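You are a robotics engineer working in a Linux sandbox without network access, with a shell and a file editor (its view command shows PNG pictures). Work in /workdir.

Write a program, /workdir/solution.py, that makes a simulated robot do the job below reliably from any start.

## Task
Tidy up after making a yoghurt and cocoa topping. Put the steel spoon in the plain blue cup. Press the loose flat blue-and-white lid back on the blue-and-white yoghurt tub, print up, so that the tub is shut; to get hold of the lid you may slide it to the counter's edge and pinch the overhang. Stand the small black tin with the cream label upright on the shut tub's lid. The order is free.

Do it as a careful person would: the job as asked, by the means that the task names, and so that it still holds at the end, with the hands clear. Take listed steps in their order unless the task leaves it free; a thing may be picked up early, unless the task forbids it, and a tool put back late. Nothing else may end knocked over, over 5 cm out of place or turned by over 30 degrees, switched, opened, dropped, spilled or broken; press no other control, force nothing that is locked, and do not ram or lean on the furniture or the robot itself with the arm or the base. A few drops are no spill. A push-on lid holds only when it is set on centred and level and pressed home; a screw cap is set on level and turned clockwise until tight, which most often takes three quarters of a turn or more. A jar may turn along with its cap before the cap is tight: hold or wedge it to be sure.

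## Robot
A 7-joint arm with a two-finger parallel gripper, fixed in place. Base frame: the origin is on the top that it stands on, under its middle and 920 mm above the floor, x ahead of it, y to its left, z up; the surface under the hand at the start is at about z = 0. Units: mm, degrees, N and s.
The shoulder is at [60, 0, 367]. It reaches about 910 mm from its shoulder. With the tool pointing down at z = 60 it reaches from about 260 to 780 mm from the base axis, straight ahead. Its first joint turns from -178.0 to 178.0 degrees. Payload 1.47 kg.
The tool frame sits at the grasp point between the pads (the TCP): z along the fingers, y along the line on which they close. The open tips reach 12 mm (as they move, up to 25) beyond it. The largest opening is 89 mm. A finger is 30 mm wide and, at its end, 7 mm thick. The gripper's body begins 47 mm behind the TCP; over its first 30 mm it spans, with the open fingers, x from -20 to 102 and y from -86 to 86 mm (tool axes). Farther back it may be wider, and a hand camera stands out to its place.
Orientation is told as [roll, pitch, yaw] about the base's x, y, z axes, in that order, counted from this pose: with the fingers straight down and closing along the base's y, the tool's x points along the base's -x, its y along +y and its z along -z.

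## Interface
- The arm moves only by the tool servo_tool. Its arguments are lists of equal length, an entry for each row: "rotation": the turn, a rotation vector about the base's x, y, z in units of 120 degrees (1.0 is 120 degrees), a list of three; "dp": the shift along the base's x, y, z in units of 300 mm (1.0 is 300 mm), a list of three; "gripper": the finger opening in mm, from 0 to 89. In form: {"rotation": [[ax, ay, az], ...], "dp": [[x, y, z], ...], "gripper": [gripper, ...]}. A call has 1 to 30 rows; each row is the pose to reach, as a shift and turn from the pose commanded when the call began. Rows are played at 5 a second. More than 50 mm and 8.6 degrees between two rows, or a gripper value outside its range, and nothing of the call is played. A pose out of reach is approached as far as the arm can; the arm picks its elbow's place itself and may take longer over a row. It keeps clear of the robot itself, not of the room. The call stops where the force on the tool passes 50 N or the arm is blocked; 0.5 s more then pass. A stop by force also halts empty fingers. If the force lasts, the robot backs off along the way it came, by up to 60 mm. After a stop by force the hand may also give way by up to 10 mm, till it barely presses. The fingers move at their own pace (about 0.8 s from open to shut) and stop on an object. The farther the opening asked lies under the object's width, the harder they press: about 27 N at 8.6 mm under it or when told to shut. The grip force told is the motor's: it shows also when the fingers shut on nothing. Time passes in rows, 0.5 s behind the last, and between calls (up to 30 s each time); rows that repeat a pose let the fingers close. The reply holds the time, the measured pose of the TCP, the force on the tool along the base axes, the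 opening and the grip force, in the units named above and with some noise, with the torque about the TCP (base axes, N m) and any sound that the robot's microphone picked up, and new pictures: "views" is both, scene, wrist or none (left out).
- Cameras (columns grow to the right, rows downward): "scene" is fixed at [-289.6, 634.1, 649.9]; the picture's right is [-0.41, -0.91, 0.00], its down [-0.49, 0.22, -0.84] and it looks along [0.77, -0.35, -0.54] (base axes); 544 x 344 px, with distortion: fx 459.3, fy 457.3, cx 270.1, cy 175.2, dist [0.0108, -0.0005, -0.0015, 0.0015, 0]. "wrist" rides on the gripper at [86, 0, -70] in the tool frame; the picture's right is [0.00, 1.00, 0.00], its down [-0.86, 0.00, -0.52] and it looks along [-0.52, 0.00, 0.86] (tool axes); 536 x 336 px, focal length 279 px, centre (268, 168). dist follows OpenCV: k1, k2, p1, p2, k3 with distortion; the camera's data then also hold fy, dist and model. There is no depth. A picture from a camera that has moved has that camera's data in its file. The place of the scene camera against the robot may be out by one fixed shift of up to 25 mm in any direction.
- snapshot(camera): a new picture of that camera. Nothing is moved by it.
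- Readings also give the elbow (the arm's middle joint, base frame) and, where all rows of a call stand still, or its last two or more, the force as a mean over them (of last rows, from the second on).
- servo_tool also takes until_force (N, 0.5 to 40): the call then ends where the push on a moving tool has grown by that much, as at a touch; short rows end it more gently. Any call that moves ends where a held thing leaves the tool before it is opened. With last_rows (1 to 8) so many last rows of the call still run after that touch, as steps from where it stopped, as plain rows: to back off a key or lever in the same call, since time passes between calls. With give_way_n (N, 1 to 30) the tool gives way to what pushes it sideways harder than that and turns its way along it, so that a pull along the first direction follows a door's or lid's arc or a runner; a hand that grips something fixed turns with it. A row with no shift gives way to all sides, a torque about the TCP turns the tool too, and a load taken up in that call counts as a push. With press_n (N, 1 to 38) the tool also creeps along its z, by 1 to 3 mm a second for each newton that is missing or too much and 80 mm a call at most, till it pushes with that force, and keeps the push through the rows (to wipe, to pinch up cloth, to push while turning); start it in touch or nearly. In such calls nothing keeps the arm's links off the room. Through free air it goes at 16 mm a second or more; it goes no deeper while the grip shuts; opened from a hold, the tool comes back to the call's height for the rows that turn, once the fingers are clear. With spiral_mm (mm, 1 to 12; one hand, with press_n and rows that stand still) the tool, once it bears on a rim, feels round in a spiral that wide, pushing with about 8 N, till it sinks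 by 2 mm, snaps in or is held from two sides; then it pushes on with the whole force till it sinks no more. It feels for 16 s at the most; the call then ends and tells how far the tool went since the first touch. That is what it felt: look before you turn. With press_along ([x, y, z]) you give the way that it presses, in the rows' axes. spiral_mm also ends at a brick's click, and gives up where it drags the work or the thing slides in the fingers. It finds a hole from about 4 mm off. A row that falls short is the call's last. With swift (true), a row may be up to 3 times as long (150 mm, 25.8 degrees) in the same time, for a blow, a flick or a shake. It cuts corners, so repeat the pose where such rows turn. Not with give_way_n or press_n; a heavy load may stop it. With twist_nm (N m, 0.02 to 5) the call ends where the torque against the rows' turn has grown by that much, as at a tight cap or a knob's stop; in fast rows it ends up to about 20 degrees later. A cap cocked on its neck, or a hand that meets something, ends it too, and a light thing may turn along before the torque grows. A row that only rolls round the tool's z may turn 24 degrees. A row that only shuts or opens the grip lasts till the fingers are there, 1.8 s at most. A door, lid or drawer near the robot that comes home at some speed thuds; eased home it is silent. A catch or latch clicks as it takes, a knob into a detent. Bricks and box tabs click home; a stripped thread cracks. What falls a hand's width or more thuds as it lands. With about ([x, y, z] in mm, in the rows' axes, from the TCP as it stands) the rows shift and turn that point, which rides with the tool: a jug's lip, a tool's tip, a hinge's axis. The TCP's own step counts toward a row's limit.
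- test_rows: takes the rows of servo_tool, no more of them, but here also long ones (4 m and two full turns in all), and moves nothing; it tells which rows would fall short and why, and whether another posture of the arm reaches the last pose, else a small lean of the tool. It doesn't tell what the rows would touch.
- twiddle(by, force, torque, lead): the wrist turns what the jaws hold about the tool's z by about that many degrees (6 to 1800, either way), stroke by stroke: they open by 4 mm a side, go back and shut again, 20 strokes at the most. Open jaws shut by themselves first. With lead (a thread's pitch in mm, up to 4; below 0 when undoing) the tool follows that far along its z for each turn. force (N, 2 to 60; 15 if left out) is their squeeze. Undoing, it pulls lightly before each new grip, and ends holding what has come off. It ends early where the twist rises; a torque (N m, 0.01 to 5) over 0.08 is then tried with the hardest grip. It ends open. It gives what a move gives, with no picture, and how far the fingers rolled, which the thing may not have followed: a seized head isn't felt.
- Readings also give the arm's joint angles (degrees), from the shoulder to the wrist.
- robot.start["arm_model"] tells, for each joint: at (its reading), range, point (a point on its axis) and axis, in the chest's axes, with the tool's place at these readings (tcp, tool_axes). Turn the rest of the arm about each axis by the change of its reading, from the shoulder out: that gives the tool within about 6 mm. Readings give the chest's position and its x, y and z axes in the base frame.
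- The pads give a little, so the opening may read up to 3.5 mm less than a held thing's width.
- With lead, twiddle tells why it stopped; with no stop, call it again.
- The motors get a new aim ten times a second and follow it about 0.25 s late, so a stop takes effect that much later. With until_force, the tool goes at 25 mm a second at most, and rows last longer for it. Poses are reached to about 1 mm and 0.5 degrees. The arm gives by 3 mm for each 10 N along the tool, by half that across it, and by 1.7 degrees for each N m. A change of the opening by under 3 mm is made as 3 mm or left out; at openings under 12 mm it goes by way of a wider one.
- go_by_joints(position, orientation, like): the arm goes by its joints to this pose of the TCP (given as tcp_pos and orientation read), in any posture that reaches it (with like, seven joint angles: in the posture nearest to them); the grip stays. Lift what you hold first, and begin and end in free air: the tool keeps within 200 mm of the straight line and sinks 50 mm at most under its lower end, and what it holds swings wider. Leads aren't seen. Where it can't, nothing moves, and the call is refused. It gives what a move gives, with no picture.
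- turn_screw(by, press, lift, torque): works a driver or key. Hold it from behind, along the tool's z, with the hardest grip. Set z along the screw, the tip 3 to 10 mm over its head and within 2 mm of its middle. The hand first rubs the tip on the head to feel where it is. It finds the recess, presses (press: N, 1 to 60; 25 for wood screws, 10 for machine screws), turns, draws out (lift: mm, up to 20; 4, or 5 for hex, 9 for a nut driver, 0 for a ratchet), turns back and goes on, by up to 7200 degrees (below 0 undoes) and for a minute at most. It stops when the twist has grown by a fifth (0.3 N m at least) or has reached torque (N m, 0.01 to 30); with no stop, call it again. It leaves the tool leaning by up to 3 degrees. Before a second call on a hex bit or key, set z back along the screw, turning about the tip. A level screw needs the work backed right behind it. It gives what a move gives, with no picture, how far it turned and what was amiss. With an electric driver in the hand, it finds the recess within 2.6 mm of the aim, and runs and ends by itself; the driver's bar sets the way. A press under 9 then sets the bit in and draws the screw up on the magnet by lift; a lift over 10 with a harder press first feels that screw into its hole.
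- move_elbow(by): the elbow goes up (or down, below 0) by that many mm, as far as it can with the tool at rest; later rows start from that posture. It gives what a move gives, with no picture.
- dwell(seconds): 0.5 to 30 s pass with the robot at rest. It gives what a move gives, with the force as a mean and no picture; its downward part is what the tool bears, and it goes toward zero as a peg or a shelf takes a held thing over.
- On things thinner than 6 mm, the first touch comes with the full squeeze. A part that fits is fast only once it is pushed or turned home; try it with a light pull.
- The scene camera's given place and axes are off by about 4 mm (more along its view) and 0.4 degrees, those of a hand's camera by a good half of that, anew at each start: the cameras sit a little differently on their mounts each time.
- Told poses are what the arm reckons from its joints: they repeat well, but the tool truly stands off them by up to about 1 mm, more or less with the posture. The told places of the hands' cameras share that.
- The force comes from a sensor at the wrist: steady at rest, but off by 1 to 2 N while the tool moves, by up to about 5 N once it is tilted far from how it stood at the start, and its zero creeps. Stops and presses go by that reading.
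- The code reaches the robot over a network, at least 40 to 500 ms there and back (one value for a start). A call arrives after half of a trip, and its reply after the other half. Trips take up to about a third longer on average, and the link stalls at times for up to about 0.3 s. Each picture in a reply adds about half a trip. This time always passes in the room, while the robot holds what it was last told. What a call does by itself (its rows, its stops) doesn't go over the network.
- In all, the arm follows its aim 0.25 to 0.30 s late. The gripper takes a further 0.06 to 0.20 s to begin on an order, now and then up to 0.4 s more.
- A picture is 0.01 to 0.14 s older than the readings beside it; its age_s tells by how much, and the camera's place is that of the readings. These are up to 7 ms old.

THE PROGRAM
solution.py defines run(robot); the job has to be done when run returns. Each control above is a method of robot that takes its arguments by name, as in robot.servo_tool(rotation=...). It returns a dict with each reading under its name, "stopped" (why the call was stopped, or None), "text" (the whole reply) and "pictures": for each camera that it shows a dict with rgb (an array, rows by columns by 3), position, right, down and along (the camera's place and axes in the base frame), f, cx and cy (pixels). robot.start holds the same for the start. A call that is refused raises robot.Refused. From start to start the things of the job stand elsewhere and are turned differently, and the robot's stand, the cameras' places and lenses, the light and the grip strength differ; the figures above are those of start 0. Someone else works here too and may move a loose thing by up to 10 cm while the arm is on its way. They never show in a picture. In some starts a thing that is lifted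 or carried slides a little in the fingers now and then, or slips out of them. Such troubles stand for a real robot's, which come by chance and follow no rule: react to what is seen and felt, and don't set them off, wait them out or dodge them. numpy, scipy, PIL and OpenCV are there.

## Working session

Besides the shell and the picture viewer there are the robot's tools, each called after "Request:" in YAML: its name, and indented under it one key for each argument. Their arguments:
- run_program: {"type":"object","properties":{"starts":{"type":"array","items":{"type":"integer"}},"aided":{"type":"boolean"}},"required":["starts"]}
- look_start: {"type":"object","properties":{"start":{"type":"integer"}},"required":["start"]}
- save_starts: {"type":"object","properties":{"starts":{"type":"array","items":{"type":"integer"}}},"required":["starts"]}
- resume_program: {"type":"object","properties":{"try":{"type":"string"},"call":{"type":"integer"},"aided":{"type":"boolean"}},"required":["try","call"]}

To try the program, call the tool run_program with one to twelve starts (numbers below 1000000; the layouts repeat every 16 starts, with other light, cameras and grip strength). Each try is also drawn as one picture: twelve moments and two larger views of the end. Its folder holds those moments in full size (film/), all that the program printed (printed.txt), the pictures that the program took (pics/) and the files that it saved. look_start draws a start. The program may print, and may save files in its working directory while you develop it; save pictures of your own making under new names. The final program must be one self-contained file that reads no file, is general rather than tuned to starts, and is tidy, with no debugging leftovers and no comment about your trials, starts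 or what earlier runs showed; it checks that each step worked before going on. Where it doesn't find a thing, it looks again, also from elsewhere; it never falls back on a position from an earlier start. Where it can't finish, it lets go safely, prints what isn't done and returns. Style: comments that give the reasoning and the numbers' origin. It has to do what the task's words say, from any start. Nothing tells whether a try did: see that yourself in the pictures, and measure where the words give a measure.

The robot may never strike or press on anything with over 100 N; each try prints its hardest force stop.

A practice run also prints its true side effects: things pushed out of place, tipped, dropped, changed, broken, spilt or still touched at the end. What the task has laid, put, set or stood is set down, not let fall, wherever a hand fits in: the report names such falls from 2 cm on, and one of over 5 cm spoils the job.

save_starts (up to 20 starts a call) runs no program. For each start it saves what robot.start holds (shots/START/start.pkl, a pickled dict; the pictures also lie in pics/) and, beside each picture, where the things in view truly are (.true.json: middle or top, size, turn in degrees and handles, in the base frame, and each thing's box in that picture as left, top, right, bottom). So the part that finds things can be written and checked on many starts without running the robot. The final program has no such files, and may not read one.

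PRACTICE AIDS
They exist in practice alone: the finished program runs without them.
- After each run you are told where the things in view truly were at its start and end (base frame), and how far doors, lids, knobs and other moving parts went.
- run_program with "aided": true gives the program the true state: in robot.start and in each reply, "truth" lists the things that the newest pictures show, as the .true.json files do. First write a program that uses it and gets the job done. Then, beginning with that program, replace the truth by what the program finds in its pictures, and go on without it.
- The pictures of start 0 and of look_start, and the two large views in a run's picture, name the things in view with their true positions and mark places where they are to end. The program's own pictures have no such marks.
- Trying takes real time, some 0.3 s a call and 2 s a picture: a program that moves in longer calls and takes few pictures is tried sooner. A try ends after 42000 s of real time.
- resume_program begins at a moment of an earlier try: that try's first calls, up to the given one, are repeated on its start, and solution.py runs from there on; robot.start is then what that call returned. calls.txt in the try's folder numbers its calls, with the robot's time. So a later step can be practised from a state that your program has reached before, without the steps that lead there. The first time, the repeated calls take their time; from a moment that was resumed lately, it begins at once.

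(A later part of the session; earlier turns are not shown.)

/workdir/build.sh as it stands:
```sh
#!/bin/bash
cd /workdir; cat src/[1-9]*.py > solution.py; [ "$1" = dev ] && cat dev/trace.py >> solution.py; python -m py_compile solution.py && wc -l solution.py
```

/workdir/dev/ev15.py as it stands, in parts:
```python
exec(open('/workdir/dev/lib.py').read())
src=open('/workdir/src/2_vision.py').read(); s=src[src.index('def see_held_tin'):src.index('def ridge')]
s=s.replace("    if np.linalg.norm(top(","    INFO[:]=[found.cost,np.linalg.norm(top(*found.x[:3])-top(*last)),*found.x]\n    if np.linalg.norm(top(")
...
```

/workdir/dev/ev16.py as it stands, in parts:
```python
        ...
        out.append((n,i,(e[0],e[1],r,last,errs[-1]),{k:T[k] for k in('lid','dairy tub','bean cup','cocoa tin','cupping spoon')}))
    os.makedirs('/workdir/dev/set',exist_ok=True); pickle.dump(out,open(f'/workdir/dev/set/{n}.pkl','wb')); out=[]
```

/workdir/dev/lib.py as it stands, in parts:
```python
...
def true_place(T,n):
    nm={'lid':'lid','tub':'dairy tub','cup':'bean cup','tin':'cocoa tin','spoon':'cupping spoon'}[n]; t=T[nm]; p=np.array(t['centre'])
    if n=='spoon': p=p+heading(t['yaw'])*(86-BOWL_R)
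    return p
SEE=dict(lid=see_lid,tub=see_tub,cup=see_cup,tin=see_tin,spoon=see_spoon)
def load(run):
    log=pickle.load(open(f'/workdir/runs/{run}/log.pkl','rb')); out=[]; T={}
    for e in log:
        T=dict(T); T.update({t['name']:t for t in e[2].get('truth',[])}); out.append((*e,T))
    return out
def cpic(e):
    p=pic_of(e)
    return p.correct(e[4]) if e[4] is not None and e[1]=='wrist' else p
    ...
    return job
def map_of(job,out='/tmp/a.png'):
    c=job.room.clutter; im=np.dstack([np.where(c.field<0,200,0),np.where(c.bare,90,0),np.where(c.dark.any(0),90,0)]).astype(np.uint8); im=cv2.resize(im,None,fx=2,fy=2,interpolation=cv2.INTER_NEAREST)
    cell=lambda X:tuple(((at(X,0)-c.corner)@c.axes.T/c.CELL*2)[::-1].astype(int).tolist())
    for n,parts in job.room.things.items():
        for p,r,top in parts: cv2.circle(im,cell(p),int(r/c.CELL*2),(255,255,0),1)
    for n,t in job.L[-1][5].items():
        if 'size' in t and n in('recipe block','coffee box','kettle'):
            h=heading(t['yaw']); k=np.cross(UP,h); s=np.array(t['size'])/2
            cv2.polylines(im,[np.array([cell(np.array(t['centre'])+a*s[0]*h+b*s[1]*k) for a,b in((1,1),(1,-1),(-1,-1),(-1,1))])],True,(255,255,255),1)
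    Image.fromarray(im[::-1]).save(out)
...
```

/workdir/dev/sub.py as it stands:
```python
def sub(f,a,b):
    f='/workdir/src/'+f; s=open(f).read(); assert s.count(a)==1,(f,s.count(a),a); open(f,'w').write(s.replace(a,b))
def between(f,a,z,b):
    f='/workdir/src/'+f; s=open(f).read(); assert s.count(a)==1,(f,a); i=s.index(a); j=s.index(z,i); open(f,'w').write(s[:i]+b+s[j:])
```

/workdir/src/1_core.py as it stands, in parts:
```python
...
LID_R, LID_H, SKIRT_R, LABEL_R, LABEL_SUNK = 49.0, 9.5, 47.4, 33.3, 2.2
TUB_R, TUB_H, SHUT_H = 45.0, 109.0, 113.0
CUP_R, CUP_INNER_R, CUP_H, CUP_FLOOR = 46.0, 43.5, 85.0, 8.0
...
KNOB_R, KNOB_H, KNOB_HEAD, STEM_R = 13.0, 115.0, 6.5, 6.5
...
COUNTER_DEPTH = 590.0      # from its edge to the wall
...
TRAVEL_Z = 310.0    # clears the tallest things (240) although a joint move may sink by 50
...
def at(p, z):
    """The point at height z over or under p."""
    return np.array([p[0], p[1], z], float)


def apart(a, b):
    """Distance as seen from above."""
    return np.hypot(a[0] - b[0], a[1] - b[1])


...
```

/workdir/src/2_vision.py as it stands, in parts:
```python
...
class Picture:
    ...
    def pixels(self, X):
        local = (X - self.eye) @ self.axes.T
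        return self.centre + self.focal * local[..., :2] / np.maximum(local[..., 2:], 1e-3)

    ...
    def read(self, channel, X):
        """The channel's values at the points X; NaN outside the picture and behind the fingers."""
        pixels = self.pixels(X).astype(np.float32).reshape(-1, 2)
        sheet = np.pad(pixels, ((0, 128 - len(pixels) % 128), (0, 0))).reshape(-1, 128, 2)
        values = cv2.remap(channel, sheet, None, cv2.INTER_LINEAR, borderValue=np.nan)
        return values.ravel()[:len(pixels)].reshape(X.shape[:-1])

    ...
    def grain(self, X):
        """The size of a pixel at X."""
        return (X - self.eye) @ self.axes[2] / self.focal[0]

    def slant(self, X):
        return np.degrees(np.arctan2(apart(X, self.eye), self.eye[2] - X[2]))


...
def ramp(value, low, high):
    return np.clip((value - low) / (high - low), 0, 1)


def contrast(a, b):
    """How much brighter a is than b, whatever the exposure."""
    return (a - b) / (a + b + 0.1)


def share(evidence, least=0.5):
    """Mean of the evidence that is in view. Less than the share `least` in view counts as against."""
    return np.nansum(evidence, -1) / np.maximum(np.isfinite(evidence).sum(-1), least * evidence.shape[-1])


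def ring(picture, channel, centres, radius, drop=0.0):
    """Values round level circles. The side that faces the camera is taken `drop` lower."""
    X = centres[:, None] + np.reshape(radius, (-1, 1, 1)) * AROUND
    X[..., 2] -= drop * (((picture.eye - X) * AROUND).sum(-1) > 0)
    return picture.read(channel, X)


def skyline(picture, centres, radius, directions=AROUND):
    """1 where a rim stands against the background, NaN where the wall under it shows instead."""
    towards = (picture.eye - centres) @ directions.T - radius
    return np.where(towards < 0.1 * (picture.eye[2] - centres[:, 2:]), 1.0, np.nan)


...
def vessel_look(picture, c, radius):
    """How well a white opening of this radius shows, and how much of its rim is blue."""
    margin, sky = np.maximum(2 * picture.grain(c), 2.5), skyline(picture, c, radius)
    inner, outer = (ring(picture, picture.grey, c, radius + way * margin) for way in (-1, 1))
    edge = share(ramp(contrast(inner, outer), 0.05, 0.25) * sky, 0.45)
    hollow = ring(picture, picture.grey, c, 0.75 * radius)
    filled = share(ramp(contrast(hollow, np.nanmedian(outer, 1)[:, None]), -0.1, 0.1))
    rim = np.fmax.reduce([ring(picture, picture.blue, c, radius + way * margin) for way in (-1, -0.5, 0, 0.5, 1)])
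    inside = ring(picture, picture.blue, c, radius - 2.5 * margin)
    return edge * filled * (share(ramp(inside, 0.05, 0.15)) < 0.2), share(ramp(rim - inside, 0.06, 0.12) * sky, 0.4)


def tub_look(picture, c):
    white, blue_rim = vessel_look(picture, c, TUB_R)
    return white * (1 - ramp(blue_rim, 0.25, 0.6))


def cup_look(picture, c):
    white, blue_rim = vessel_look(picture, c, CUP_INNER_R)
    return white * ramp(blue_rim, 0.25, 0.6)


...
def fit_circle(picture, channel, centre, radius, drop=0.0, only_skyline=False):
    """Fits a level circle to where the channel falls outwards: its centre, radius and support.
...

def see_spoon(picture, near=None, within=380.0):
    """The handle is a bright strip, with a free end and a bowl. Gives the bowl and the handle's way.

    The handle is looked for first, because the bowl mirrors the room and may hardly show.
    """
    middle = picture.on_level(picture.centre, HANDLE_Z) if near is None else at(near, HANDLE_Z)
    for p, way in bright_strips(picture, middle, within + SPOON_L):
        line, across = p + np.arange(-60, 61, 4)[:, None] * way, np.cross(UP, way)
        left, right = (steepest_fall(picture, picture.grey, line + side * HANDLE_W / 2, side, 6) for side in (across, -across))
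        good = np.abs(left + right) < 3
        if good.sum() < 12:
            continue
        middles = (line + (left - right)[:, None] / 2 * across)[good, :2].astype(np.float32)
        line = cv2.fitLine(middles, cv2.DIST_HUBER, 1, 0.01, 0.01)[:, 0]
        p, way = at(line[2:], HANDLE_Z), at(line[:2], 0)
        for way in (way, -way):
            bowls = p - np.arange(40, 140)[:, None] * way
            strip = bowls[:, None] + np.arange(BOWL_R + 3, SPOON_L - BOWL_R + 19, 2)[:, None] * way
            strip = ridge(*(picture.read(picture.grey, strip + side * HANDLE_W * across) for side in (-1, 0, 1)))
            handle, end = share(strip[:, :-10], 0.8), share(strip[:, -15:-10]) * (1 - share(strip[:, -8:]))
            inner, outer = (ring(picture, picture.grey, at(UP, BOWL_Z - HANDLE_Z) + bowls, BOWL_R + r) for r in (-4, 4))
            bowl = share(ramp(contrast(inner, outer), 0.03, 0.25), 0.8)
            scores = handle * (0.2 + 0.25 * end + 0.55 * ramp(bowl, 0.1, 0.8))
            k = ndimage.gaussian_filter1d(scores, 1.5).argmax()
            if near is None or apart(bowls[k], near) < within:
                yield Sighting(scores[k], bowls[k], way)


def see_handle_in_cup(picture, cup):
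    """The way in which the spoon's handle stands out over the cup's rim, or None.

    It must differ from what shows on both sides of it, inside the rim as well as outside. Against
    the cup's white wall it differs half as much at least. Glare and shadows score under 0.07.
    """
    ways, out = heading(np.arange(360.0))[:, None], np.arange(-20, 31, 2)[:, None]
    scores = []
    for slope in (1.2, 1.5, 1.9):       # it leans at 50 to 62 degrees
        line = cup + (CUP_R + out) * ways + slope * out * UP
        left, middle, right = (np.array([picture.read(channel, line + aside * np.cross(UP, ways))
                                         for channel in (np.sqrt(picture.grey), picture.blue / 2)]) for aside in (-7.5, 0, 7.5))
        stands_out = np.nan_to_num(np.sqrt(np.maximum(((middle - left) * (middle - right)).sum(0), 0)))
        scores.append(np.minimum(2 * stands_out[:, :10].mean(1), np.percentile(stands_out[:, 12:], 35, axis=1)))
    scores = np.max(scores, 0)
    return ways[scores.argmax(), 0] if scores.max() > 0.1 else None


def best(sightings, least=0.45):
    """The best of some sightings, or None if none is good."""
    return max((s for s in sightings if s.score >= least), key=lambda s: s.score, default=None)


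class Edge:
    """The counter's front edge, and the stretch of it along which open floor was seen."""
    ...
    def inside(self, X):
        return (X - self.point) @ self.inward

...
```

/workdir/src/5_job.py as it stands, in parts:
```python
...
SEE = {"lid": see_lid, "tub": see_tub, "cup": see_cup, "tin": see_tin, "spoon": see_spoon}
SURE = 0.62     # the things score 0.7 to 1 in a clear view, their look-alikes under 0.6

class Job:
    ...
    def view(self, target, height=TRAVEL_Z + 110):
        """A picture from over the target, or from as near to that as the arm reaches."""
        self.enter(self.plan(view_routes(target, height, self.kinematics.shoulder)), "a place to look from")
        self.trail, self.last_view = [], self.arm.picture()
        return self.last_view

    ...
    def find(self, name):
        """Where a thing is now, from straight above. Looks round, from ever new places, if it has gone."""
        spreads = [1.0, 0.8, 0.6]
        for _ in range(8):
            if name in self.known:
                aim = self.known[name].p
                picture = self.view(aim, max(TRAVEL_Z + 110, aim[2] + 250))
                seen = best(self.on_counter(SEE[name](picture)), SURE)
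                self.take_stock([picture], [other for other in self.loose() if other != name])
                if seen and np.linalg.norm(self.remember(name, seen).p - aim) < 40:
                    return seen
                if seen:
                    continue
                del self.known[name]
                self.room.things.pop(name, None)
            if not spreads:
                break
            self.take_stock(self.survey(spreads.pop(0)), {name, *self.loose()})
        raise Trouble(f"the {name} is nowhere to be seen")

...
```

```bash
cd /workdir && ls dev/set | tr '\n' ' '; cat > dev/ev17.py <<'EOF'
exec(open('/workdir/dev/lib.py').read())
def blue_of(rgb,mode):
    rgb=np.asarray(rgb,np.float32)/255; m=rgb.min(2)
    if mode==0: cast=np.median(rgb[m>=np.percentile(m,96)],0)+0.01
    else:
        ok=rgb[rgb.max(2)<0.95]; m=ok.min(1); cast=np.median(ok[m>=np.percentile(m,96 if mode==1 else 92)],0)+0.01
    red,_,blue=np.moveaxis(cv2.GaussianBlur(rgb,(0,0),0.6)*cast.mean()/cast,2,0)
    return (blue-red)/(blue+red+0.15)
R=[]
for f in sorted(glob.glob('/workdir/dev/set/*.pkl')):
    for n,i,e,T in pickle.load(open(f,'rb')):
        pic=None
        for name,z,radius in (('tub',TUB_H,TUB_R),('cup',CUP_H,CUP_INNER_R)):
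            if name=='tub' and T['lid']['centre'][2]>20: continue
            pic=pic or cpic(e); c=at(true_place(T,name),z); u=np.abs(pic.pixels(c)-pic.centre)
            if u[0]>230 or u[1]>130 or pic.grain(c)<0 or pic.slant(c)>35: continue
            p,size,support=fit_circle(pic,pic.grey,c,radius,only_skyline=True)
            if support<0.45: continue
            c=p[None]; margin,sky=np.maximum(2*pic.grain(c),2.5),skyline(pic,c,radius); row=[]
            for mode in (0,1,2):
                B=blue_of(e[2]['pictures']['wrist']['rgb'],mode)+0*pic.grey
                rim=np.fmax.reduce([ring(pic,B,c,radius+w*margin) for w in(-1,-.5,0,.5,1)]); ins=ring(pic,B,c,radius-2.5*margin)
                row.append([rim[0]*sky[0],ins[0]])
            R.append((n,i,name,pic.slant(p),np.array(row)))
pickle.dump(R,open('/tmp/R.pkl','wb'))
EOF
python dev/ev17.py; cat > /tmp/t.py <<'EOF'
exec(open('/workdir/dev/lib.py').read())
R=pickle.load(open('/tmp/R.pkl','rb'))
rules={'old':lambda r,i:ramp(r-i,.06,.12),'old+abs0':lambda r,i:ramp(r-i,.06,.12)*ramp(r,0,.05),'abs':lambda r,i:ramp(r,.04,.1),'old+abs.03':lambda r,i:ramp(r-i,.06,.12)*ramp(r,0.02,.08),'max0':lambda r,i:ramp(r-np.maximum(i,-0.02),.06,.12)}
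for mode in range(3):
  for k,f in rules.items():
    o=[]
    for name in('tub','cup'):
        v=np.array([share(f(*x[4][mode]),.4) for x in R if x[2]==name]); o.append((name,len(v),np.percentile(v,[50,90,97,99,100] if name=='tub' else [50,10,3,1,0]).round(2)))
    print(mode,k,*o)
EOF
python /tmp/t.py
```

```text
050_start48.pkl 050_start49.pkl 050_start50.pkl 050_start51.pkl 050_start52.pkl 050_start53.pkl 050_start54.pkl 050_start55.pkl 051_start55.pkl 051_start56.pkl 051_start57.pkl 051_start58.pkl 051_start59.pkl 051_start60.pkl 051_start61.pkl 051_start62.pkl 051_start63.pkl 055_start57.pkl 055_start60.pkl 055_start62.pkl 059_start57.pkl 065_start57.pkl 066_start62.pkl 067_start64.pkl 067_start65.pkl 067_start66.pkl 067_start67.pkl 067_start68.pkl 067_start69.pkl 067_start70.pkl 067_start71.pkl 068_start72.pkl 068_start73.pkl 068_start74.pkl 068_start75.pkl 068_start76.pkl 068_start77.pkl 068_start78.pkl 068_start79.pkl 069_start72.pkl 071_start104.pkl 071_start80.pkl 071_start81.pkl 071_start88.pkl 0 old ('tub', 164, array([0.16, 0.38, 0.53, 0.62, 0.67])) ('cup', 387, array([0.92, 0.72, 0.63, 0.6 , 0.48]))
0 old+abs0 ('tub', 164, array([0.  , 0.02, 0.06, 0.12, 0.17])) ('cup', 387, array([0.9 , 0.69, 0.59, 0.49, 0.34]))
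0 abs ('tub', 164, array([0.  , 0.  , 0.  , 0.06, 0.12])) ('cup', 387, array([0.87, 0.58, 0.34, 0.14, 0.08]))
0 old+abs.03 ('tub', 164, array([0.  , 0.  , 0.02, 0.07, 0.12])) ('cup', 387, array([0.86, 0.64, 0.43, 0.25, 0.19]))
0 max0 ('tub', 164, array([0.  , 0.  , 0.  , 0.05, 0.12])) ('cup', 387, array([0.84, 0.55, 0.33, 0.14, 0.08]))
1 old ('tub', 164, array([0.17, 0.38, 0.54, 0.63, 0.7 ])) ('cup', 387, array([0.92, 0.71, 0.61, 0.58, 0.46]))
1 old+abs0 ('tub', 164, array([0.  , 0.27, 0.44, 0.55, 0.68])) ('cup', 387, array([0.91, 0.69, 0.59, 0.51, 0.34]))
1 abs ('tub', 164, array([0.  , 0.29, 0.69, 0.83, 0.96])) ('cup', 387, array([0.92, 0.68, 0.5 , 0.3 , 0.08]))
1 old+abs.03 ('tub', 164, array([0.  , 0.12, 0.37, 0.46, 0.48])) ('cup', 387, array([0.87, 0.67, 0.53, 0.45, 0.19]))
1 max0 ('tub', 164, array([0.  , 0.06, 0.24, 0.35, 0.4 ])) ('cup', 387, array([0.85, 0.61, 0.46, 0.29, 0.08]))
2 old ('tub', 164, array([0.17, 0.38, 0.54, 0.64, 0.7 ])) ('cup', 387, array([0.91, 0.7 , 0.61, 0.58, 0.46]))
2 old+abs0 ('tub', 164, array([0.02, 0.29, 0.48, 0.57, 0.7 ])) ('cup', 387, array([0.9 , 0.7 , 0.59, 0.52, 0.38]))
2 abs ('tub', 164, array([0.  , 0.54, 0.76, 0.97, 1.  ])) ('cup', 387, array([0.94, 0.72, 0.52, 0.31, 0.11]))
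2 old+abs.03 ('tub', 164, array([0.  , 0.2 , 0.39, 0.49, 0.58])) ('cup', 387, array([0.88, 0.67, 0.56, 0.48, 0.23]))
2 max0 ('tub', 164, array([0.  , 0.12, 0.36, 0.44, 0.47])) ('cup', 387, array([0.86, 0.62, 0.46, 0.31, 0.11]))
```

```bash
cd /workdir && python - <<'EOF'
exec(open('dev/sub.py').read())
f='2_vision.py'
sub(f,'''    return edge * filled * (share(ramp(inside, 0.05, 0.15)) < 0.2), share(ramp(rim - inside, 0.06, 0.12) * sky, 0.4)
''','''    blue_rim = share(ramp(rim - inside, 0.06, 0.12) * ramp(rim, 0, 0.05) * sky, 0.4)
    return edge * filled * (share(ramp(inside, 0.05, 0.15)) < 0.2), ramp(blue_rim, 0.15, 0.45)
''')
sub(f,'''"""How well a white opening of this radius shows, and how much of its rim is blue."""''','''"""How well a white opening of this radius shows, and how surely its rim is blue."""''')
sub(f,"white * (1 - ramp(blue_rim, 0.25, 0.6))","white * (1 - blue_rim)")
sub(f,"white * ramp(blue_rim, 0.25, 0.6)","white * blue_rim")
EOF
cat > dev/ev18.py <<'EOF'
exec(open('/workdir/dev/lib.py').read())
part,names=int(sys.argv[1]),sys.argv[2].split(','); R=[]
for f in sorted(glob.glob('/workdir/dev/set/*.pkl'))[part::2]:
    S=pickle.load(open(f,'rb')); first=[x for x in S if 'survey<get' in x[2][0]]
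    try: edge=Edge([cpic(x[2]) for x in first],true_place(first[0][3],'lid'))
    except Exception: continue
    for n,i,e,T in S:
        if 'view<' not in e[0] or ('survey' in e[0] and i%2): continue
        pic=cpic(e)
        for name in names:
            c=true_place(T,name); c=at(c,{'lid':LID_H if c[2]<10 else SHUT_H,'tub':TUB_H,'cup':CUP_H,'tin':KNOB_H+SHUT_H*(c[2]>100),'spoon':6}[name])
            gone=name=='tub' and T['lid']['centre'][2]>20 or name=='spoon' and T['cupping spoon']['centre'][2]>20 or name=='lid' and T['cocoa tin']['centre'][2]>100
            if gone and name!='spoon': continue
            s=[x for x in SEE[name](pic) if -25<edge.inside(x.p)<COUNTER_DEPTH]
            t=best([x for x in s if np.linalg.norm(x.p-c)<20 and not gone],0); fl=best([x for x in s if np.linalg.norm(x.p-c)>=20 or gone],0)
            R.append((n,i,name,e[0],None if gone else pic.slant(c),t.score if t else 0,apart(t.p,c) if t else 99,fl.score if fl else 0,fl.p if fl else None))
pickle.dump(R,open(f'/tmp/R{part}.pkl','wb'))
EOF
cat > dev/ev18s.py <<'EOF'
import pickle,numpy as np
R=pickle.load(open('/tmp/R0.pkl','rb'))+pickle.load(open('/tmp/R1.pkl','rb'))
for name in sorted({r[2] for r in R}):
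    A=[r for r in R if r[2]==name]; top=[r for r in A if r[4] is not None and r[4]<6 and 'find' in r[3] and 'survey' not in r[3]]
    print(name,len(A),len(top),'top true',np.percentile([r[5] for r in top],[0,3,10,50]).round(2),'err',np.percentile([r[6] for r in top],[50,90,100]).round(1),'false',np.percentile([r[7] for r in A],[50,90,99,100]).round(2))
    print('  low',[(r[0],r[1],round(float(r[5]),2)) for r in sorted(top,key=lambda r:r[5])[:8] if r[5]<.8])
    print('  false',[(r[0],r[1],round(float(r[7]),2)) for r in sorted(A,key=lambda r:-r[7])[:8] if r[7]>.45])
EOF
export OMP_NUM_THREADS=1; time (python dev/ev18.py 0 tub,cup,spoon,tin,lid & python dev/ev18.py 1 tub,cup,spoon,tin,lid; wait); python dev/ev18s.py
```

```text
Still running in the background as job /tmp/bash_jobs.1000/9998e3c38377 (pid 12823).
```

```bash
cd /workdir && cat src/3_plan.py src/4_routes.py; ls -la /tmp/R?.pkl
```

```text
# ------------------------------------------------------------------------------------ planning

# A stop of a route. `near` names what the fingers and their load are meant to come close to on
# the way there, and `load` gives balls (x, y, z, radius) round the held thing, in the tool frame.
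Stop = namedtuple("Stop", "p R opening near load", defaults=(OPEN, (), ()))
Route = namedtuple("Route", "stops price choice", defaults=((),))
# A plan has the joint angles at its two ends and, if it fetches a thing, the route that puts it down.
Plan = namedtuple("Plan", "cost route first last sequel", defaults=(None,))

# Balls (x, y, z, radius) round the hand in the tool frame, as measured on it: its body, the camera
# with its strut, the box on its back and the wrist with its plug.
BODY = [(0, side * y, z, r) for y, z, r in ((29, -71, 25), (24, -100, 30), (18, -132, 34)) for side in (-1, 0, 1)]
BODY += [(93, 0, -83, 21), (58, 0, -108, 12)] + [(-43, y, z, 18) for y in (-7, 7) for z in (-95, -107)]
BODY += [(0, -42, -163, 13)] + [(0, 0, z, 41) for z in (-170, -205, -240)] + [(20 * c, 20 * s, -282, 28) for c, s, _ in AROUND[::6]]


def finger_balls(opening):
    """Balls round the fingers and their knuckles, which swing out and back as they open."""
    tip, half = tip_reach(opening), opening / 2
    knuckle = [np.interp(opening, [0, 50, OPEN], track) for track in ([43, 63, 74], [-46, -55, -68])]
    balls = [(x, half + 5, tip - back, 7) for x in (-8, 8) for back in (7, 20, 33, 46)]
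    balls += [(0, half + 18, tip - 58, 13), (0, *knuckle, 13)]
    return [(x, side * y, z, r) for x, y, z, r in balls for side in (-1, 1)]


def arm_balls(points, axes):
    """Balls round the last joints' housings and the forearm, with their radii."""
    wrist, elbow = points[:, 5], points[:, 3]
    centres = [points[:, 6], wrist + 30 * axes[:, 5], wrist - 30 * axes[:, 5]]
    centres += [wrist + share * (elbow - wrist) for share in (0.2, 0.4, 0.6, 0.8, 1.0)]
    return np.stack(centres, 1), np.array([44, 46, 46, 52, 62, 70, 70, 70.0])


def outside(sideways, above):
    """Distance from a solid, given those from its side and its top; below zero inside it."""
    return np.hypot(np.maximum(sideways, 0), np.maximum(above, 0)) + np.minimum(np.maximum(sideways, above), 0)


class Room:
    """What is known to stand about: the job's things, the counter and other clutter."""

    def __init__(self):
        self.things = {}     # name -> upright cylinders (centre, radius, top)
        self.edge = None
        self.clutter = None
        self.bumps = []      # poses at which the hand met something unforeseen

    def gaps(self, X):
        """Distance of the points X from each solid, by name."""
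        x, y, z = np.moveaxis(X, -1, 0)
        gaps = {name: np.min([outside(np.hypot(x - c[0], y - c[1]) - r, z - top) for c, r, top in parts], 0)
                for name, parts in self.things.items()}
        # The robot's own stand, a plate 100 mm high, and its column up to the shoulder.
        gaps["stand"] = np.minimum(outside(np.maximum(np.abs(x) - 160, np.abs(y - 35) - 190), z - 100),
                                   outside(np.hypot(x - 60, y) - 110, z - 450))
        gaps["counter"] = z if self.edge is None else outside(self.edge.into_aisle(X), z)
        if self.edge is not None:
            gaps["wall"] = COUNTER_DEPTH - self.edge.inside(X)
        return gaps

    def risk(self, X, radii, exempt=0, near=()):
        """Terms of the cost of a stack of ball sets; the first `exempt` balls may touch `near`."""
        terms = {}
        for name, gap in self.gaps(X).items():
            gap = (gap - radii)[:, exempt * (name in near):].min(1)
            terms[name] = np.where(gap > 1, 30 * np.exp(-np.maximum(gap, 0) / 10), np.inf)
        if self.clutter is not None:    # it is taken for larger than it is, so a slight overlap may pass
            gap = (self.clutter.gap(X) - radii).min(1)
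            terms["clutter"] = np.where(gap > -35, 25 * np.exp(-np.maximum(gap, 0) / 14) + 3 * np.maximum(-gap, 0), np.inf)
        return terms


class Planner:
    """Ranks routes by clearance, by ease of reach and by their own price."""

    def __init__(self, kinematics, room):
        self.kin, self.room = kinematics, room

    @staticmethod
    def sample(routes):
        """Poses of all routes side by side, 35 mm and 12 degrees apart at most, each with its stop."""
        legs = [(np.array([s.p for s in stops]), np.array([s.R for s in stops]), stops[0]._replace(load=[s.load for s in stops]))
                for stops in zip(*(route.stops for route in routes))]
        samples = [legs[0]]
        for a, b in zip(legs, legs[1:]):
            count = int(max(np.linalg.norm(b[0] - a[0], axis=1).max() / 35, angle_between(a[1], b[1]).max() / 12)) + 1
            samples += [(*blend(a, b, (i + 1) / count), b[2]) for i in range(count)]
        return samples

    def hand_risk(self, p, R, stop):
        balls = np.hstack([np.reshape(stop.load, (len(p), -1, 4)), np.tile(finger_balls(stop.opening) + BODY, (len(p), 1, 1))])
        X = p[:, None] + balls[..., :3] @ R.transpose(0, 2, 1)
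        terms = self.room.risk(X, balls[..., 3], balls.shape[1] - len(BODY), stop.near)
        for i, bump in enumerate(self.room.bumps):
            terms[i] = 60.0 * (np.linalg.norm(p - bump.p, axis=1) < 50) * (angle_between(R, bump.R) < 18)
        return terms

    @staticmethod
    def worst(terms_along_the_way):
        return sum(np.max([terms[name] for terms in terms_along_the_way], 0) for name in terms_along_the_way[0])

    def rank(self, routes, q_now, by_joints):
        """The possible routes as plans, best first.

        With by_joints the first stop is reached in any posture; else it is where the arm stands.
        """
        if not routes:
            return []
        samples = self.sample(routes)
        cost = self.worst([self.hand_risk(*sample) for sample in samples]) + [route.price for route in routes]
        which = np.flatnonzero(np.isfinite(cost))
        if by_joints and len(which):
            which, q = self.postures(which, samples[0], q_now)
        else:
            q = np.tile(q_now, (len(which), 1))
        if not len(which):
            return []
        first, travel = q, np.abs(q - q_now).sum(1) / 4
        if by_joints:       # the robot may take another way than this even swing, so it rules nothing out
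            swing = [self.kin.forward(q_now + share * (first - q_now))[:2] for share in (0.2, 0.35, 0.5, 0.65, 0.8)]
            travel += np.minimum(self.worst([self.hand_risk(p, R, Stop(p, R)) for p, R in swing]), 60)
        terms = []
        for p, R, _ in samples:
            last = q
            q, miss, agility = self.kin.solve(q, p[which], R[which], 5)
            travel = travel + np.abs(q - last).sum(1) / 2
            margin = np.degrees(np.minimum(q - self.kin.limits[:, 0], self.kin.limits[:, 1] - q).min(1))
            terms.append(self.room.risk(*arm_balls(*self.kin.forward(q)[2:])))
            terms[-1].update(reach=np.where(miss < 2, 0.5 / (agility + 0.01), np.inf), limits=30 * np.exp(-margin / 8))
        total = cost[which] + travel + self.worst(terms)
        return [Plan(total[i], routes[which[i]], first[i], q[i]) for i in np.argsort(total) if np.isfinite(total[i])]

    def postures(self, which, entry, q_now):
        """The distinct elbow-up postures in which the arm reaches the routes' first stops."""
        guesses = self.kin.guesses(entry[0][which])
        which = np.repeat(which, guesses.shape[1])
        q, miss, _ = self.kin.solve(guesses.reshape(-1, 7), entry[0][which], entry[1][which], 26, raise_elbow=20)
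        good = (miss < 2) & (np.abs(q[:, 2]) < 0.5)
        which, q = which[good], q[good]
        distinct = np.unique(np.column_stack([which, np.round(q / 0.3)]), axis=0, return_index=True)[1]
        return which[distinct], q[distinct]


def view_routes(target, height, shoulder):
    """Poses from which the wrist camera, at this height, looks at the target: best straight down."""
    away = azimuth(target - shoulder)
    routes = []
    for slant in (0, 8, 16, 24, 32, 40):
        camera = at(target - heading(away) * np.tan(np.radians(slant)) * (height - target[2]), height)
        tip = Rotation.from_rotvec(heading(away - 90) * np.radians(slant)).as_matrix()
        for yaw in range(-150, 181, 30):
            R = tip @ leaning(away + yaw, CAMERA_LEAN)
            routes.append(Route([Stop(camera - R @ CAMERA_AT, R)], slant / 2 + abs(yaw) / 60))
    return routes


# -------------------------------------------------------------------------------------- routes

OVERHANG_AT = 21.0    # the lid's middle this far inside the edge: it lies safe and juts out by 28
PINCH_DEPTH = 9.0     # a finger is only 7 mm thick for its first 13 mm, and that must clear the rim
LID_DIP = 8.0         # far side down, so that it reaches the rim before the lower finger does
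TIN_GRIP = 57.0       # over its foot: above its middle, with the pads under the cap
SPOON_GRIP = 103.0    # from the bowl's middle: the fingers stay over the cup's rim
SPOON_OPENING = 30.0


def shapes(name, sighting):
    """A thing as upright cylinders. A cup with a way has the spoon leaning that way in it."""
    p = sighting.p
    if name == "spoon":
        handle = [(p + along * sighting.way, 7.0, SPOON_H) for along in np.arange(25, SPOON_L - BOWL_R, 10.5)]
        return [(p, BOWL_R, SPOON_H)] + handle
    if name == "tin":
        return [(p, CAP_R, p[2] - KNOB_H + CAP_H), (p, KNOB_R, p[2])]
    if name == "cup" and sighting.way is not None:
        return [(p, CUP_R, CUP_H)] + [(p + (CUP_R + out) * sighting.way, 10.0, CUP_H + 15 + 1.5 * out) for out in (0, 12, 24, 36)]
    return [(p, {"lid": LID_R, "tub": TUB_R, "cup": CUP_R}[name], p[2])]


def lid_balls(hold):
    """The pinched lid, which lies about square to the tool's y."""
    return [(*(hold.middle + [41 * c, 0, 41 * s]), 9) for c, s, _ in AROUND[::2]]


def push_stops(lid, az, length, lean):
    """Two finger tips behind the lid push it like a V, which keeps it from running off sideways.

    Leaning over the lid takes the hand's body away from whatever stands behind it.
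    """
    way, upright, R, opening = heading(az), leaning(az, 0), leaning(az, -lean), 70.0
    # The pads' front corners run 3 mm over the counter and bear on the lid 35 mm to each side.
    behind = np.sqrt(LID_R ** 2 - (opening / 2) ** 2) + (LID_H - 3) * np.tan(np.radians(lean))
    start = at(lid - behind * way, 3) - R @ [FINGER_W / 2, 0, tip_reach(opening)]
    load = [(*((at(lid, 5) + 41 * side - start) @ R), 9) for side in AROUND[::2]]
    goal, back = start + length * way, (6 + lean / 4) * way
    low = [(start - 8 * way - 25 * R[:, 2], ()), (start - 8 * way, ()), (goal, load), (goal - back, ()), (goal - back + 25 * UP, ())]
    before, after = ([Stop(at(p - 20 * way, z), upright, opening) for z in (TRAVEL_Z, 135)] for p in (lid, lid + length * way))
    return before + [Stop(p, R, opening, ("lid", "counter"), balls) for p, balls in low] + after[::-1]


MEANT_HOLD = Hold(np.array([0, 0, LID_R - PINCH_DEPTH + tip_reach(LID_H)]), 0.0)


def pinch_stops(lid, az, side, inwards):
    """Down in the aisle, on to the overhang, and soon back over the counter in case the lid slips.

    A lid that lies print down is then rolled over, with the camera passing above the hand.
    """
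    way, R = heading(az), lying(az, side)
    grip = at(lid.p, LID_H / 2) - R @ MEANT_HOLD.middle
    before = [Stop(at(grip - back * way, z), R, 40.0, ("lid",))
              for back, z in ((40, TRAVEL_Z), (40, 125), (40, LID_H / 2), (0, LID_H / 2))]
    lifted = [(0, 22, R), (inwards, 70, R), (inwards, 215, R)]
    if lid.way[2] < 0:
        lifted += [(inwards, 215, leaning(az, 90)), (inwards, 215, lying(az, -side))]
    return before + [Stop(at(grip + ahead * way, z), R, LID_H, ("lid", "counter"), lid_balls(MEANT_HOLD))
                     for ahead, z, R in lifted]


def cover_stops(tub, az, side, hold):
    """The lid comes down dipping and a little too far, so that its far skirt passes the rim, and is
    drawn back a little. The lower finger is then drawn out from under the near side."""
    way, level, dipping = heading(az), lying(az, side), lying(az, side, LID_DIP - hold.droop)
    # At this height the far skirt is 2.5 mm under the rim and the lower finger 2 mm over it.
    low = TUB_H - 2.5 + LID_H / 2 + LID_R * np.sin(np.radians(LID_DIP))
    carried = [Stop(at(tub + ahead * way, z) - R @ hold.middle, R, LID_H, ("lid", "tub"), lid_balls(hold))
               for ahead, z, R in ((-100, 215, level), (0, 185, level), (3.2, low + 20, dipping),
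                                   (3.2, low, dipping), (1.5, low, dipping))]
    free = carried[-1].p + 2.0 * UP     # half of the fingers' opening: the lower one stays where it is
    out = free - 26 * way + 3 * UP
    return carried + [Stop(p, dipping, 14.0, ("lid", "tub")) for p in (free, out, out - 17 * way + 40 * UP, at(out - 32 * way, TRAVEL_Z))]


def press_stops(point, az, tilt, near=("lid", "tub")):
    """The lowest edge of the shut finger tips comes down on the point."""
    R = leaning(az, tilt)
    touch = point - R @ [-FINGER_W / 2, 0, tip_reach(0)]
    back = heading(az) * tilt
    return [Stop(p, R, 0.0, near) for p in (at(touch - 2 * back, TRAVEL_Z), touch + 70 * UP - back, touch + 12 * UP, touch)]


def tin_balls(grasp):
    return [(*([grasp.ahead, 0, z - grasp.height] @ leaning(0, grasp.tilt)), CAP_R) for z in (28, 60)]


def tin_stops(tin, az, grasp, carry_z):
    """Takes the tin by its body, from the side and above: the knob would only lift its loose cap."""
    R, opening = leaning(az, grasp.tilt), 84.0
    grip = tin - grasp.ahead * heading(az) + (grasp.height - KNOB_H) * UP
    before = grip - 80 * R[:, 2]
    approach = [Stop(p, R, opening) for p in (at(before - 40 * heading(az), TRAVEL_Z), before + 20 * UP, grip - 50 * R[:, 2])]
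    lifted = [Stop(p, R, 2 * TIN_R, ("tin", "counter") + ("lid", "tub") * int(tin[2] > SHUT_H + CAP_H), tin_balls(grasp))
              for p in (grip + 30 * UP, at(grip - 20 * heading(az), carry_z))]
    return approach + [Stop(grip, R, opening, ("tin",))] + lifted


def stack_stops(lid, az, tilt, side, carry_z, grasp):
    """Stops aside, where the camera sees the lid past the tin. Then sets the tin's foot down on the
    lid's middle, and draws the open fingers back along themselves."""
    R, view = leaning(az, tilt), leaning(az, tilt - CAMERA_LEAN)
    sight = view @ [-0.25, 0.68 * side, 1]      # half way between the cap's outline and the picture's edge
    look = lid + sight * (carry_z + R[2] @ CAMERA_AT - lid[2]) / sight[2] - R @ CAMERA_AT
    down = lid - R @ ([grasp.ahead, 0, -grasp.height] @ leaning(0, grasp.tilt))
    down += TIN_R * np.sin(np.radians(grasp.tilt - tilt)) * UP
    carried = [Stop(p, R, 2 * TIN_R, ("tin", "lid", "tub"), tin_balls(grasp)) for p in (look, down + 50 * UP, down)]
    free = at(down, lid[2] + TIN_GRIP)
    away = free - 85 * R[:, 2]
    return carried + [Stop(p, R, OPEN, ("tin",)) for p in (free, away, at(away - 20 * heading(az), TRAVEL_Z + 30))]


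def slide_stops(spoon, az, tilt, shift):
    """The shut finger tips bear on the middle of the spoon and draw it along the counter."""
    middle = spoon.p + (SPOON_L / 2 - BOWL_R) * spoon.way + 2 * UP
    before, after = (press_stops(p, az, tilt, ("spoon", "counter")) for p in (middle, middle + shift))
    touch = before[-1]
    load = [(*((c - touch.p) @ touch.R), radius) for c, radius, _ in shapes("spoon", spoon)]
    return before + [after[-1]._replace(load=load)] + after[-2::-1]


def spoon_stops(spoon, askew, turn, carry_z):
    """Takes the handle from above, with the camera towards its end: tilting then lowers the bowl.

    A turn after the lift sends the hand the long way round, where the wrist's range bars the short one.
    """
    R, turned = (leaning(azimuth(spoon.way) + askew + more, 0) for more in (0, turn))
    grip = at(spoon.p + SPOON_GRIP * spoon.way, tip_reach(SPOON_OPENING) + 1)
    approach = [Stop(p, R, SPOON_OPENING, ("spoon", "counter"))
                for p in (at(grip - 10 * spoon.way, TRAVEL_Z), at(grip - 10 * spoon.way, 170), grip + 42 * UP, grip)]
    return approach + [Stop(at(grip, carry_z), axes, 4.0, ("spoon", "counter"), SPOON_BALLS) for axes in (R, turned)]


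BOWL_HELD = np.array([-SPOON_GRIP, 0.0, 18.0])      # in the tool frame; it lay on the counter so
SPOON_BALLS = [(*BOWL_HELD, BOWL_R)] + [(x, 0, 22, 7) for x in (-70, -45, -20, 25, 45)]


def dip_stops(cup, az, tilt, aside, carry_z):
    """Stops short and aside, where the camera sees the cup past the spoon. Then lowers the bowl to
    the cup's floor, with the handle almost at the rim, where it will lean."""
    R, way = leaning(az, tilt), heading(az)
    down = at(cup - 5 * way, CUP_FLOOR + BOWL_R) - R @ BOWL_HELD
    carried = [Stop(p, R, 4.0, ("spoon", "cup"), SPOON_BALLS)
               for p in (at(down - 130 * way + aside * R[:, 1], carry_z), down + 100 * UP + 5 * way, down + 25 * UP, down)]
    away = down - 45 * R[:, 2]
    return carried + [Stop(p, R, SPOON_OPENING, ("spoon",)) for p in (away, at(away - 30 * way, TRAVEL_Z))]


def routes_for(stops, thing, choices, price=lambda *choice: 0.0):
    return [Route(stops(thing, *choice), price(*choice), choice) for choice in choices]

ls: cannot access '/tmp/R?.pkl': No such file or directory
```

```bash
cat /tmp/bash_jobs.1000/9998e3c38377/stdout /tmp/bash_jobs.1000/9998e3c38377/stderr
```

```text
cup 794 132 top true [0.66 0.71 0.75 0.87] err [1.2 2.3 3.5] false [0.   0.   0.09 0.14]
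  low [('050_start48', 32, 0.66), ('067_start70', 41, 0.67), ('067_start70', 35, 0.69), ('067_start70', 27, 0.7), ('051_start56', 85, 0.71), ('051_start56', 84, 0.71), ('067_start70', 50, 0.72), ('051_start56', 50, 0.73)]
  false []
lid 617 182 top true [1. 1. 1. 1.] err [1.1 2.  2.8] false [0.13 0.39 0.53 0.6 ]
  low []
  false [('050_start50', 8, 0.6), ('068_start72', 8, 0.55), ('071_start88', 8, 0.55), ('069_start72', 8, 0.55), ('067_start67', 8, 0.54), ('067_start66', 8, 0.54), ('051_start62', 8, 0.53), ('068_start73', 8, 0.53)]
spoon 794 53 top true [0.61 0.68 0.75 1.  ] err [1.6 3.2 4.7] false [0.32 0.47 0.56 0.6 ]
  low [('051_start56', 51, 0.61), ('071_start104', 61, 0.67), ('069_start72', 28, 0.69), ('051_start56', 76, 0.71), ('068_start72', 28, 0.71), ('071_start88', 36, 0.71)]
  false [('051_start63', 41, 0.6), ('068_start79', 32, 0.59), ('068_start73', 32, 0.58), ('068_start76', 32, 0.57), ('068_start76', 41, 0.56), ('067_start69', 17, 0.56), ('050_start53', 17, 0.56), ('055_start62', 33, 0.56)]
tin 794 122 top true [0.91 0.96 0.99 1.  ] err [1.1 2.  2.6] false [0.15 0.27 0.41 0.54]
  low []
  false [('068_start77', 10, 0.54), ('067_start66', 4, 0.52), ('051_start61', 31, 0.47), ('067_start64', 6, 0.47), ('068_start78', 4, 0.46)]
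tub 364 42 top true [0.75 0.76 0.81 0.89] err [1.2 1.7 2.3] false [0.07 0.22 0.35 0.69]
  low [('071_start104', 45, 0.75), ('071_start104', 20, 0.75), ('051_start56', 38, 0.77), ('068_start73', 20, 0.79)]
  false [('068_start77', 8, 0.69), ('051_start60', 20, 0.57)]

real	32m9.577s
user	46m17.547s
sys	3m43.348s
```

```bash
cd /workdir && cat > /tmp/v.py <<'EOF'
exec(open('/workdir/dev/lib.py').read())
R=pickle.load(open('/tmp/R0.pkl','rb'))+pickle.load(open('/tmp/R1.pkl','rb'))
want=[('068_start77',8,'tub'),('051_start60',20,'tub'),('051_start63',41,'spoon'),('068_start79',32,'spoon'),('068_start73',32,'spoon'),('068_start76',32,'spoon'),('067_start69',17,'spoon'),('055_start62',33,'spoon'),('051_start56',51,'spoon')]
ims=[]
for n,i,name in want:
    r=[r for r in R if r[:3]==(n,i,name)][0]; e=[x for x in pickle.load(open(f'/workdir/dev/set/{n}.pkl','rb')) if x[1]==i][0][2]
    pic=cpic(e); im=np.array(e[2]['pictures']['wrist']['rgb']).copy(); u,v=pic.pixels(r[8]); cv2.circle(im,(int(u),int(v)),14,(255,0,0),2); cv2.putText(im,f'{n} {i} {name} {r[7]:.2f}',(5,15),0,.5,(255,255,0),1); ims.append(im)
Image.fromarray(np.vstack([np.hstack(ims[i:i+3]) for i in(0,3,6)])).save('/tmp/a.png')
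EOF
python /tmp/v.py
```

```text
(no output)
```

View /tmp/a.png

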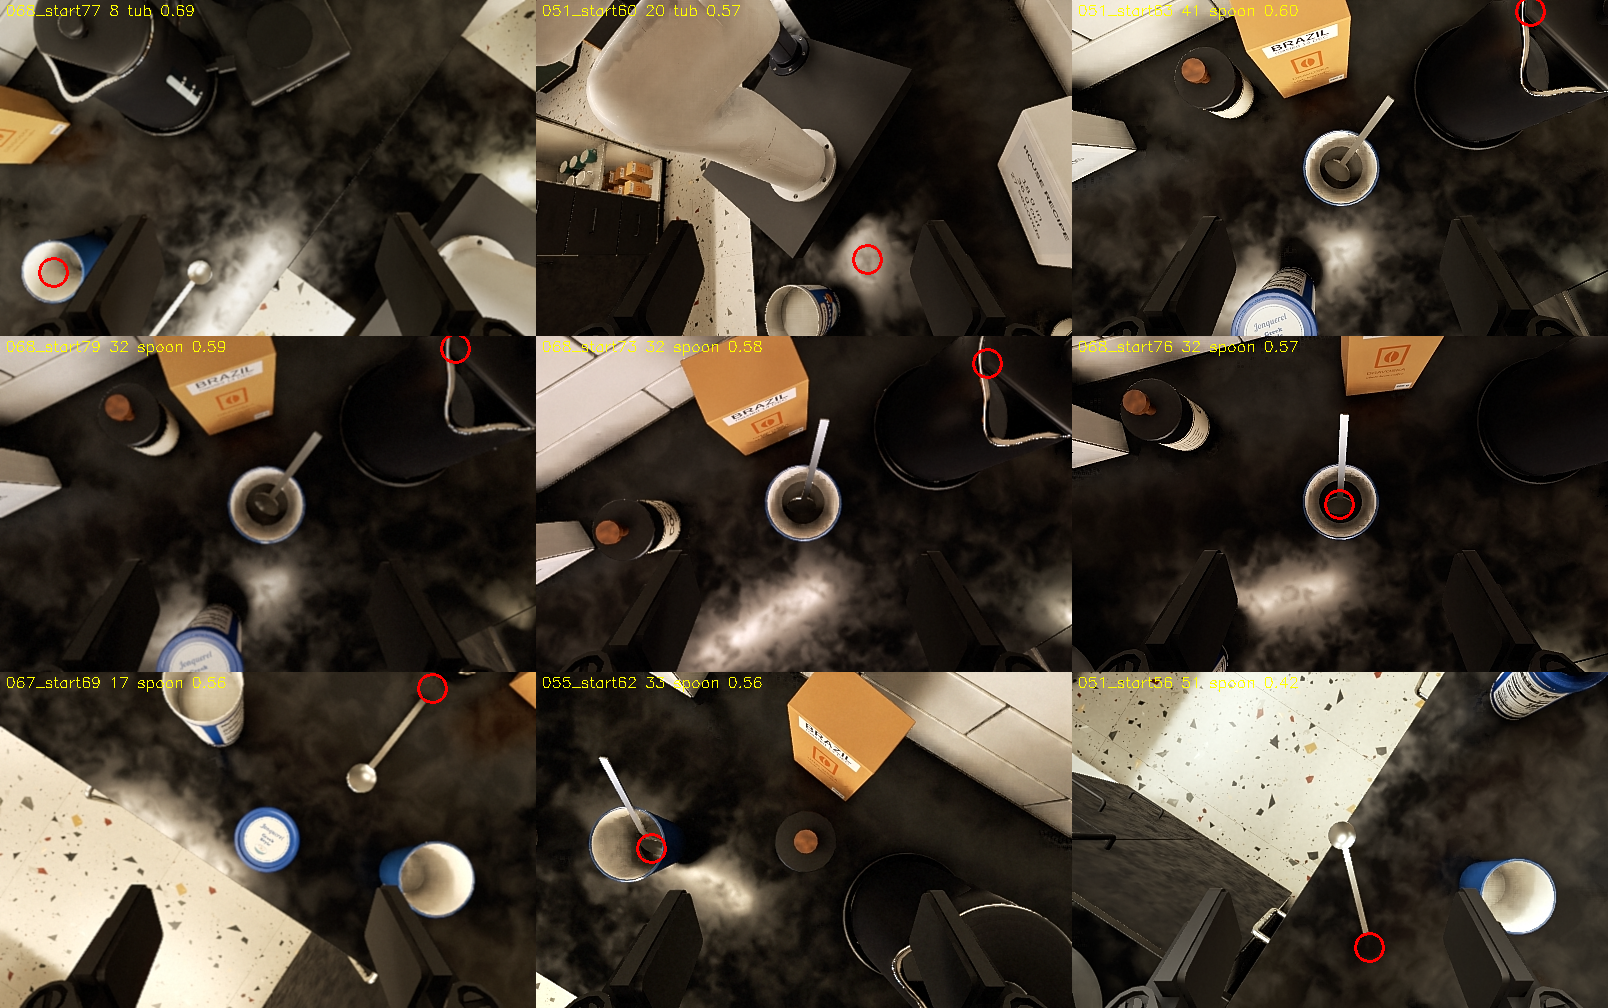

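```bash
cd /workdir && cp /tmp/R0.pkl dev/R0.pkl && cp /tmp/R1.pkl dev/R1.pkl && cat > /tmp/t.py <<'EOF'
exec(open('/workdir/dev/lib.py').read())
R=[r for r in pickle.load(open('dev/R0.pkl','rb'))+pickle.load(open('dev/R1.pkl','rb')) if r[2]=='spoon']
src=open('/workdir/src/2_vision.py').read(); s=src[src.index('def see_spoon'):src.index('def see_handle_in_cup')]
old="bowl = share(ramp(contrast(inner, outer), 0.03, 0.25), 0.8)"
V={'old':old,'abs':"bowl = share(ramp(np.abs(contrast(inner, outer)), 0.03, 0.25), 0.8)",
 'floor':"bowl = share(ramp(np.where(outer > 0.6, 2 * np.abs(contrast(inner, outer)), contrast(inner, outer)), 0.03, 0.25), 0.8)",
 'diff':"bowl = share(np.maximum(ramp(contrast(inner, outer), 0.03, 0.25), ramp(outer - inner, 0.08, 0.2)), 0.8)"}
F={}
for k,v in V.items(): exec(s.replace(old,v)); F[k]=see_spoon
import functools
bs=bright_strips; cache={}
def bright_strips(pic,m,h):
    if id(pic) not in cache: cache.clear(); cache[id(pic)]=(bs(pic,m,h),pic)
    return cache[id(pic)][0]
top=sorted([r for r in R if r[4] is not None and r[4]<6 and 'find' in r[3] and 'survey' not in r[3]],key=lambda r:r[5])[:12]
fl=sorted(R,key=lambda r:-r[7])[:50]
part=int(sys.argv[1]); out=[]
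for r in sorted((top+fl)[part::2]):
    n,i=r[:2]; _,_,e,T=[x for x in pickle.load(open(f'/workdir/dev/set/{n}.pkl','rb')) if x[1]==i][0]; pic=cpic(e); c=at(true_place(T,'spoon'),6); gone=T['cupping spoon']['centre'][2]>20
    t=[];f=[]
    for k in F:
        S=list(F[k](pic)); a=best([x for x in S if apart(x.p,c)<20 and not gone],0); b=best([x for x in S if apart(x.p,c)>=20 or gone],0)
        t.append((a.score,apart(a.p,c)) if a else (0,0)); f.append(b.score if b else 0)
    if any(r is x for x in top): print('true',n,i,np.round(t,2).tolist())
    out.append(f)
print('false',np.percentile(out,[50,90,100],axis=0).round(2).T.tolist())
EOF
export OMP_NUM_THREADS=1; python /tmp/t.py 0 > /tmp/e0 2>&1 & python /tmp/t.py 1 > /tmp/e1 2>&1; wait; cat /tmp/e0 /tmp/e1
```

```text
true 051_start55 28 [[0.97, 1.6], [0.98, 0.89], [0.97, 1.6], [0.97, 1.6]]
true 051_start56 51 [[0.61, 4.01], [0.95, 2.17], [0.95, 2.17], [0.95, 2.17]]
true 051_start56 80 [[0.9, 3.21], [1.0, 2.35], [1.0, 2.35], [1.0, 2.35]]
true 051_start62 28 [[0.97, 1.36], [0.97, 1.36], [0.97, 1.36], [0.97, 1.36]]
true 051_start62 28 [[0.97, 1.36], [0.97, 1.36], [0.97, 1.36], [0.97, 1.36]]
true 068_start72 28 [[0.71, 0.64], [0.96, 0.64], [0.96, 1.18], [0.96, 1.18]]
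true 069_start72 28 [[0.69, 0.9], [0.96, 0.57], [0.96, 1.36], [0.96, 0.57]]
false [[0.52, 0.56, 0.6], [0.59, 0.74, 0.8], [0.52, 0.59, 0.63], [0.56, 0.66, 0.7]]
true 051_start56 76 [[0.71, 2.89], [0.96, 2.07], [0.96, 1.48], [0.96, 2.07]]
true 067_start67 40 [[0.94, 1.39], [0.94, 1.65], [0.95, 1.15], [0.95, 1.15]]
true 068_start75 28 [[0.98, 2.79], [0.98, 1.79], [0.98, 2.79], [0.98, 1.79]]
true 068_start78 28 [[0.97, 1.67], [0.97, 1.67], [0.97, 1.67], [0.97, 1.67]]
true 071_start104 61 [[0.67, 1.26], [0.97, 0.38], [0.97, 0.38], [0.97, 0.38]]
true 071_start88 36 [[0.71, 4.65], [0.99, 3.7], [0.79, 4.65], [0.99, 2.78]]
false [[0.51, 0.56, 0.59], [0.63, 0.74, 0.77], [0.53, 0.58, 0.59], [0.58, 0.67, 0.74]]
```

```bash
cd /workdir && python - <<'EOF'
exec(open('dev/sub.py').read())
f='2_vision.py'
sub(f,'''            bowl = share(ramp(contrast(inner, outer), 0.03, 0.25), 0.8)
''','''            step = contrast(inner, outer)   # where the bowl juts out over the bright floor, it may be the darker
            bowl = share(ramp(np.where(outer > 0.5, 2 * np.abs(step), step), 0.03, 0.25), 0.8)
''')
sub(f,'''    return white * blue_rim
''','''    return ramp(white, 0, 0.75) * blue_rim     # part of its inside is always in shadow
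''')
f='5_job.py'
sub(f,"SURE = 0.62     # the things score 0.7 to 1 in a clear view, their look-alikes under 0.6","SURE = 0.64     # the things score 0.75 to 1 in a clear view, their look-alikes up to about 0.6")
sub(f,'''                picture = self.view(aim, max(TRAVEL_Z + 110, aim[2] + 250))
''','''                # Glare on the counter may hide it from straight above, and moves with the camera.
                aside = 90 * self.room.edge.along * {1: 1, 0: -1}.get(len(spreads), 0)
                picture = self.view(aim + aside, max(TRAVEL_Z + 110, aim[2] + 250))
''')
EOF
sed -i 's/^old=.*/old="xxxx"/; s/^V={.*/V={"new":"xxxx"}; _={/' /tmp/t.py; export OMP_NUM_THREADS=1; python /tmp/t.py 0 > /tmp/e0 2>&1 & python /tmp/t.py 1 > /tmp/e1 2>&1; wait; cat /tmp/e0 /tmp/e1; ./build.sh dev
```

```text
true 051_start55 28 [[0.97, 1.6]]
true 051_start56 51 [[0.95, 2.17]]
true 051_start56 80 [[1.0, 2.35]]
true 051_start62 28 [[0.97, 1.36]]
true 051_start62 28 [[0.97, 1.36]]
true 068_start72 28 [[0.96, 1.18]]
true 069_start72 28 [[0.96, 1.36]]
false [[0.52, 0.62, 0.65]]
true 051_start56 76 [[0.96, 1.48]]
true 067_start67 40 [[0.95, 1.15]]
true 068_start75 28 [[0.98, 2.79]]
true 068_start78 28 [[0.97, 1.67]]
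true 071_start104 61 [[0.97, 0.38]]
true 071_start88 36 [[0.99, 2.78]]
false [[0.54, 0.59, 0.63]]
1760 solution.py
```

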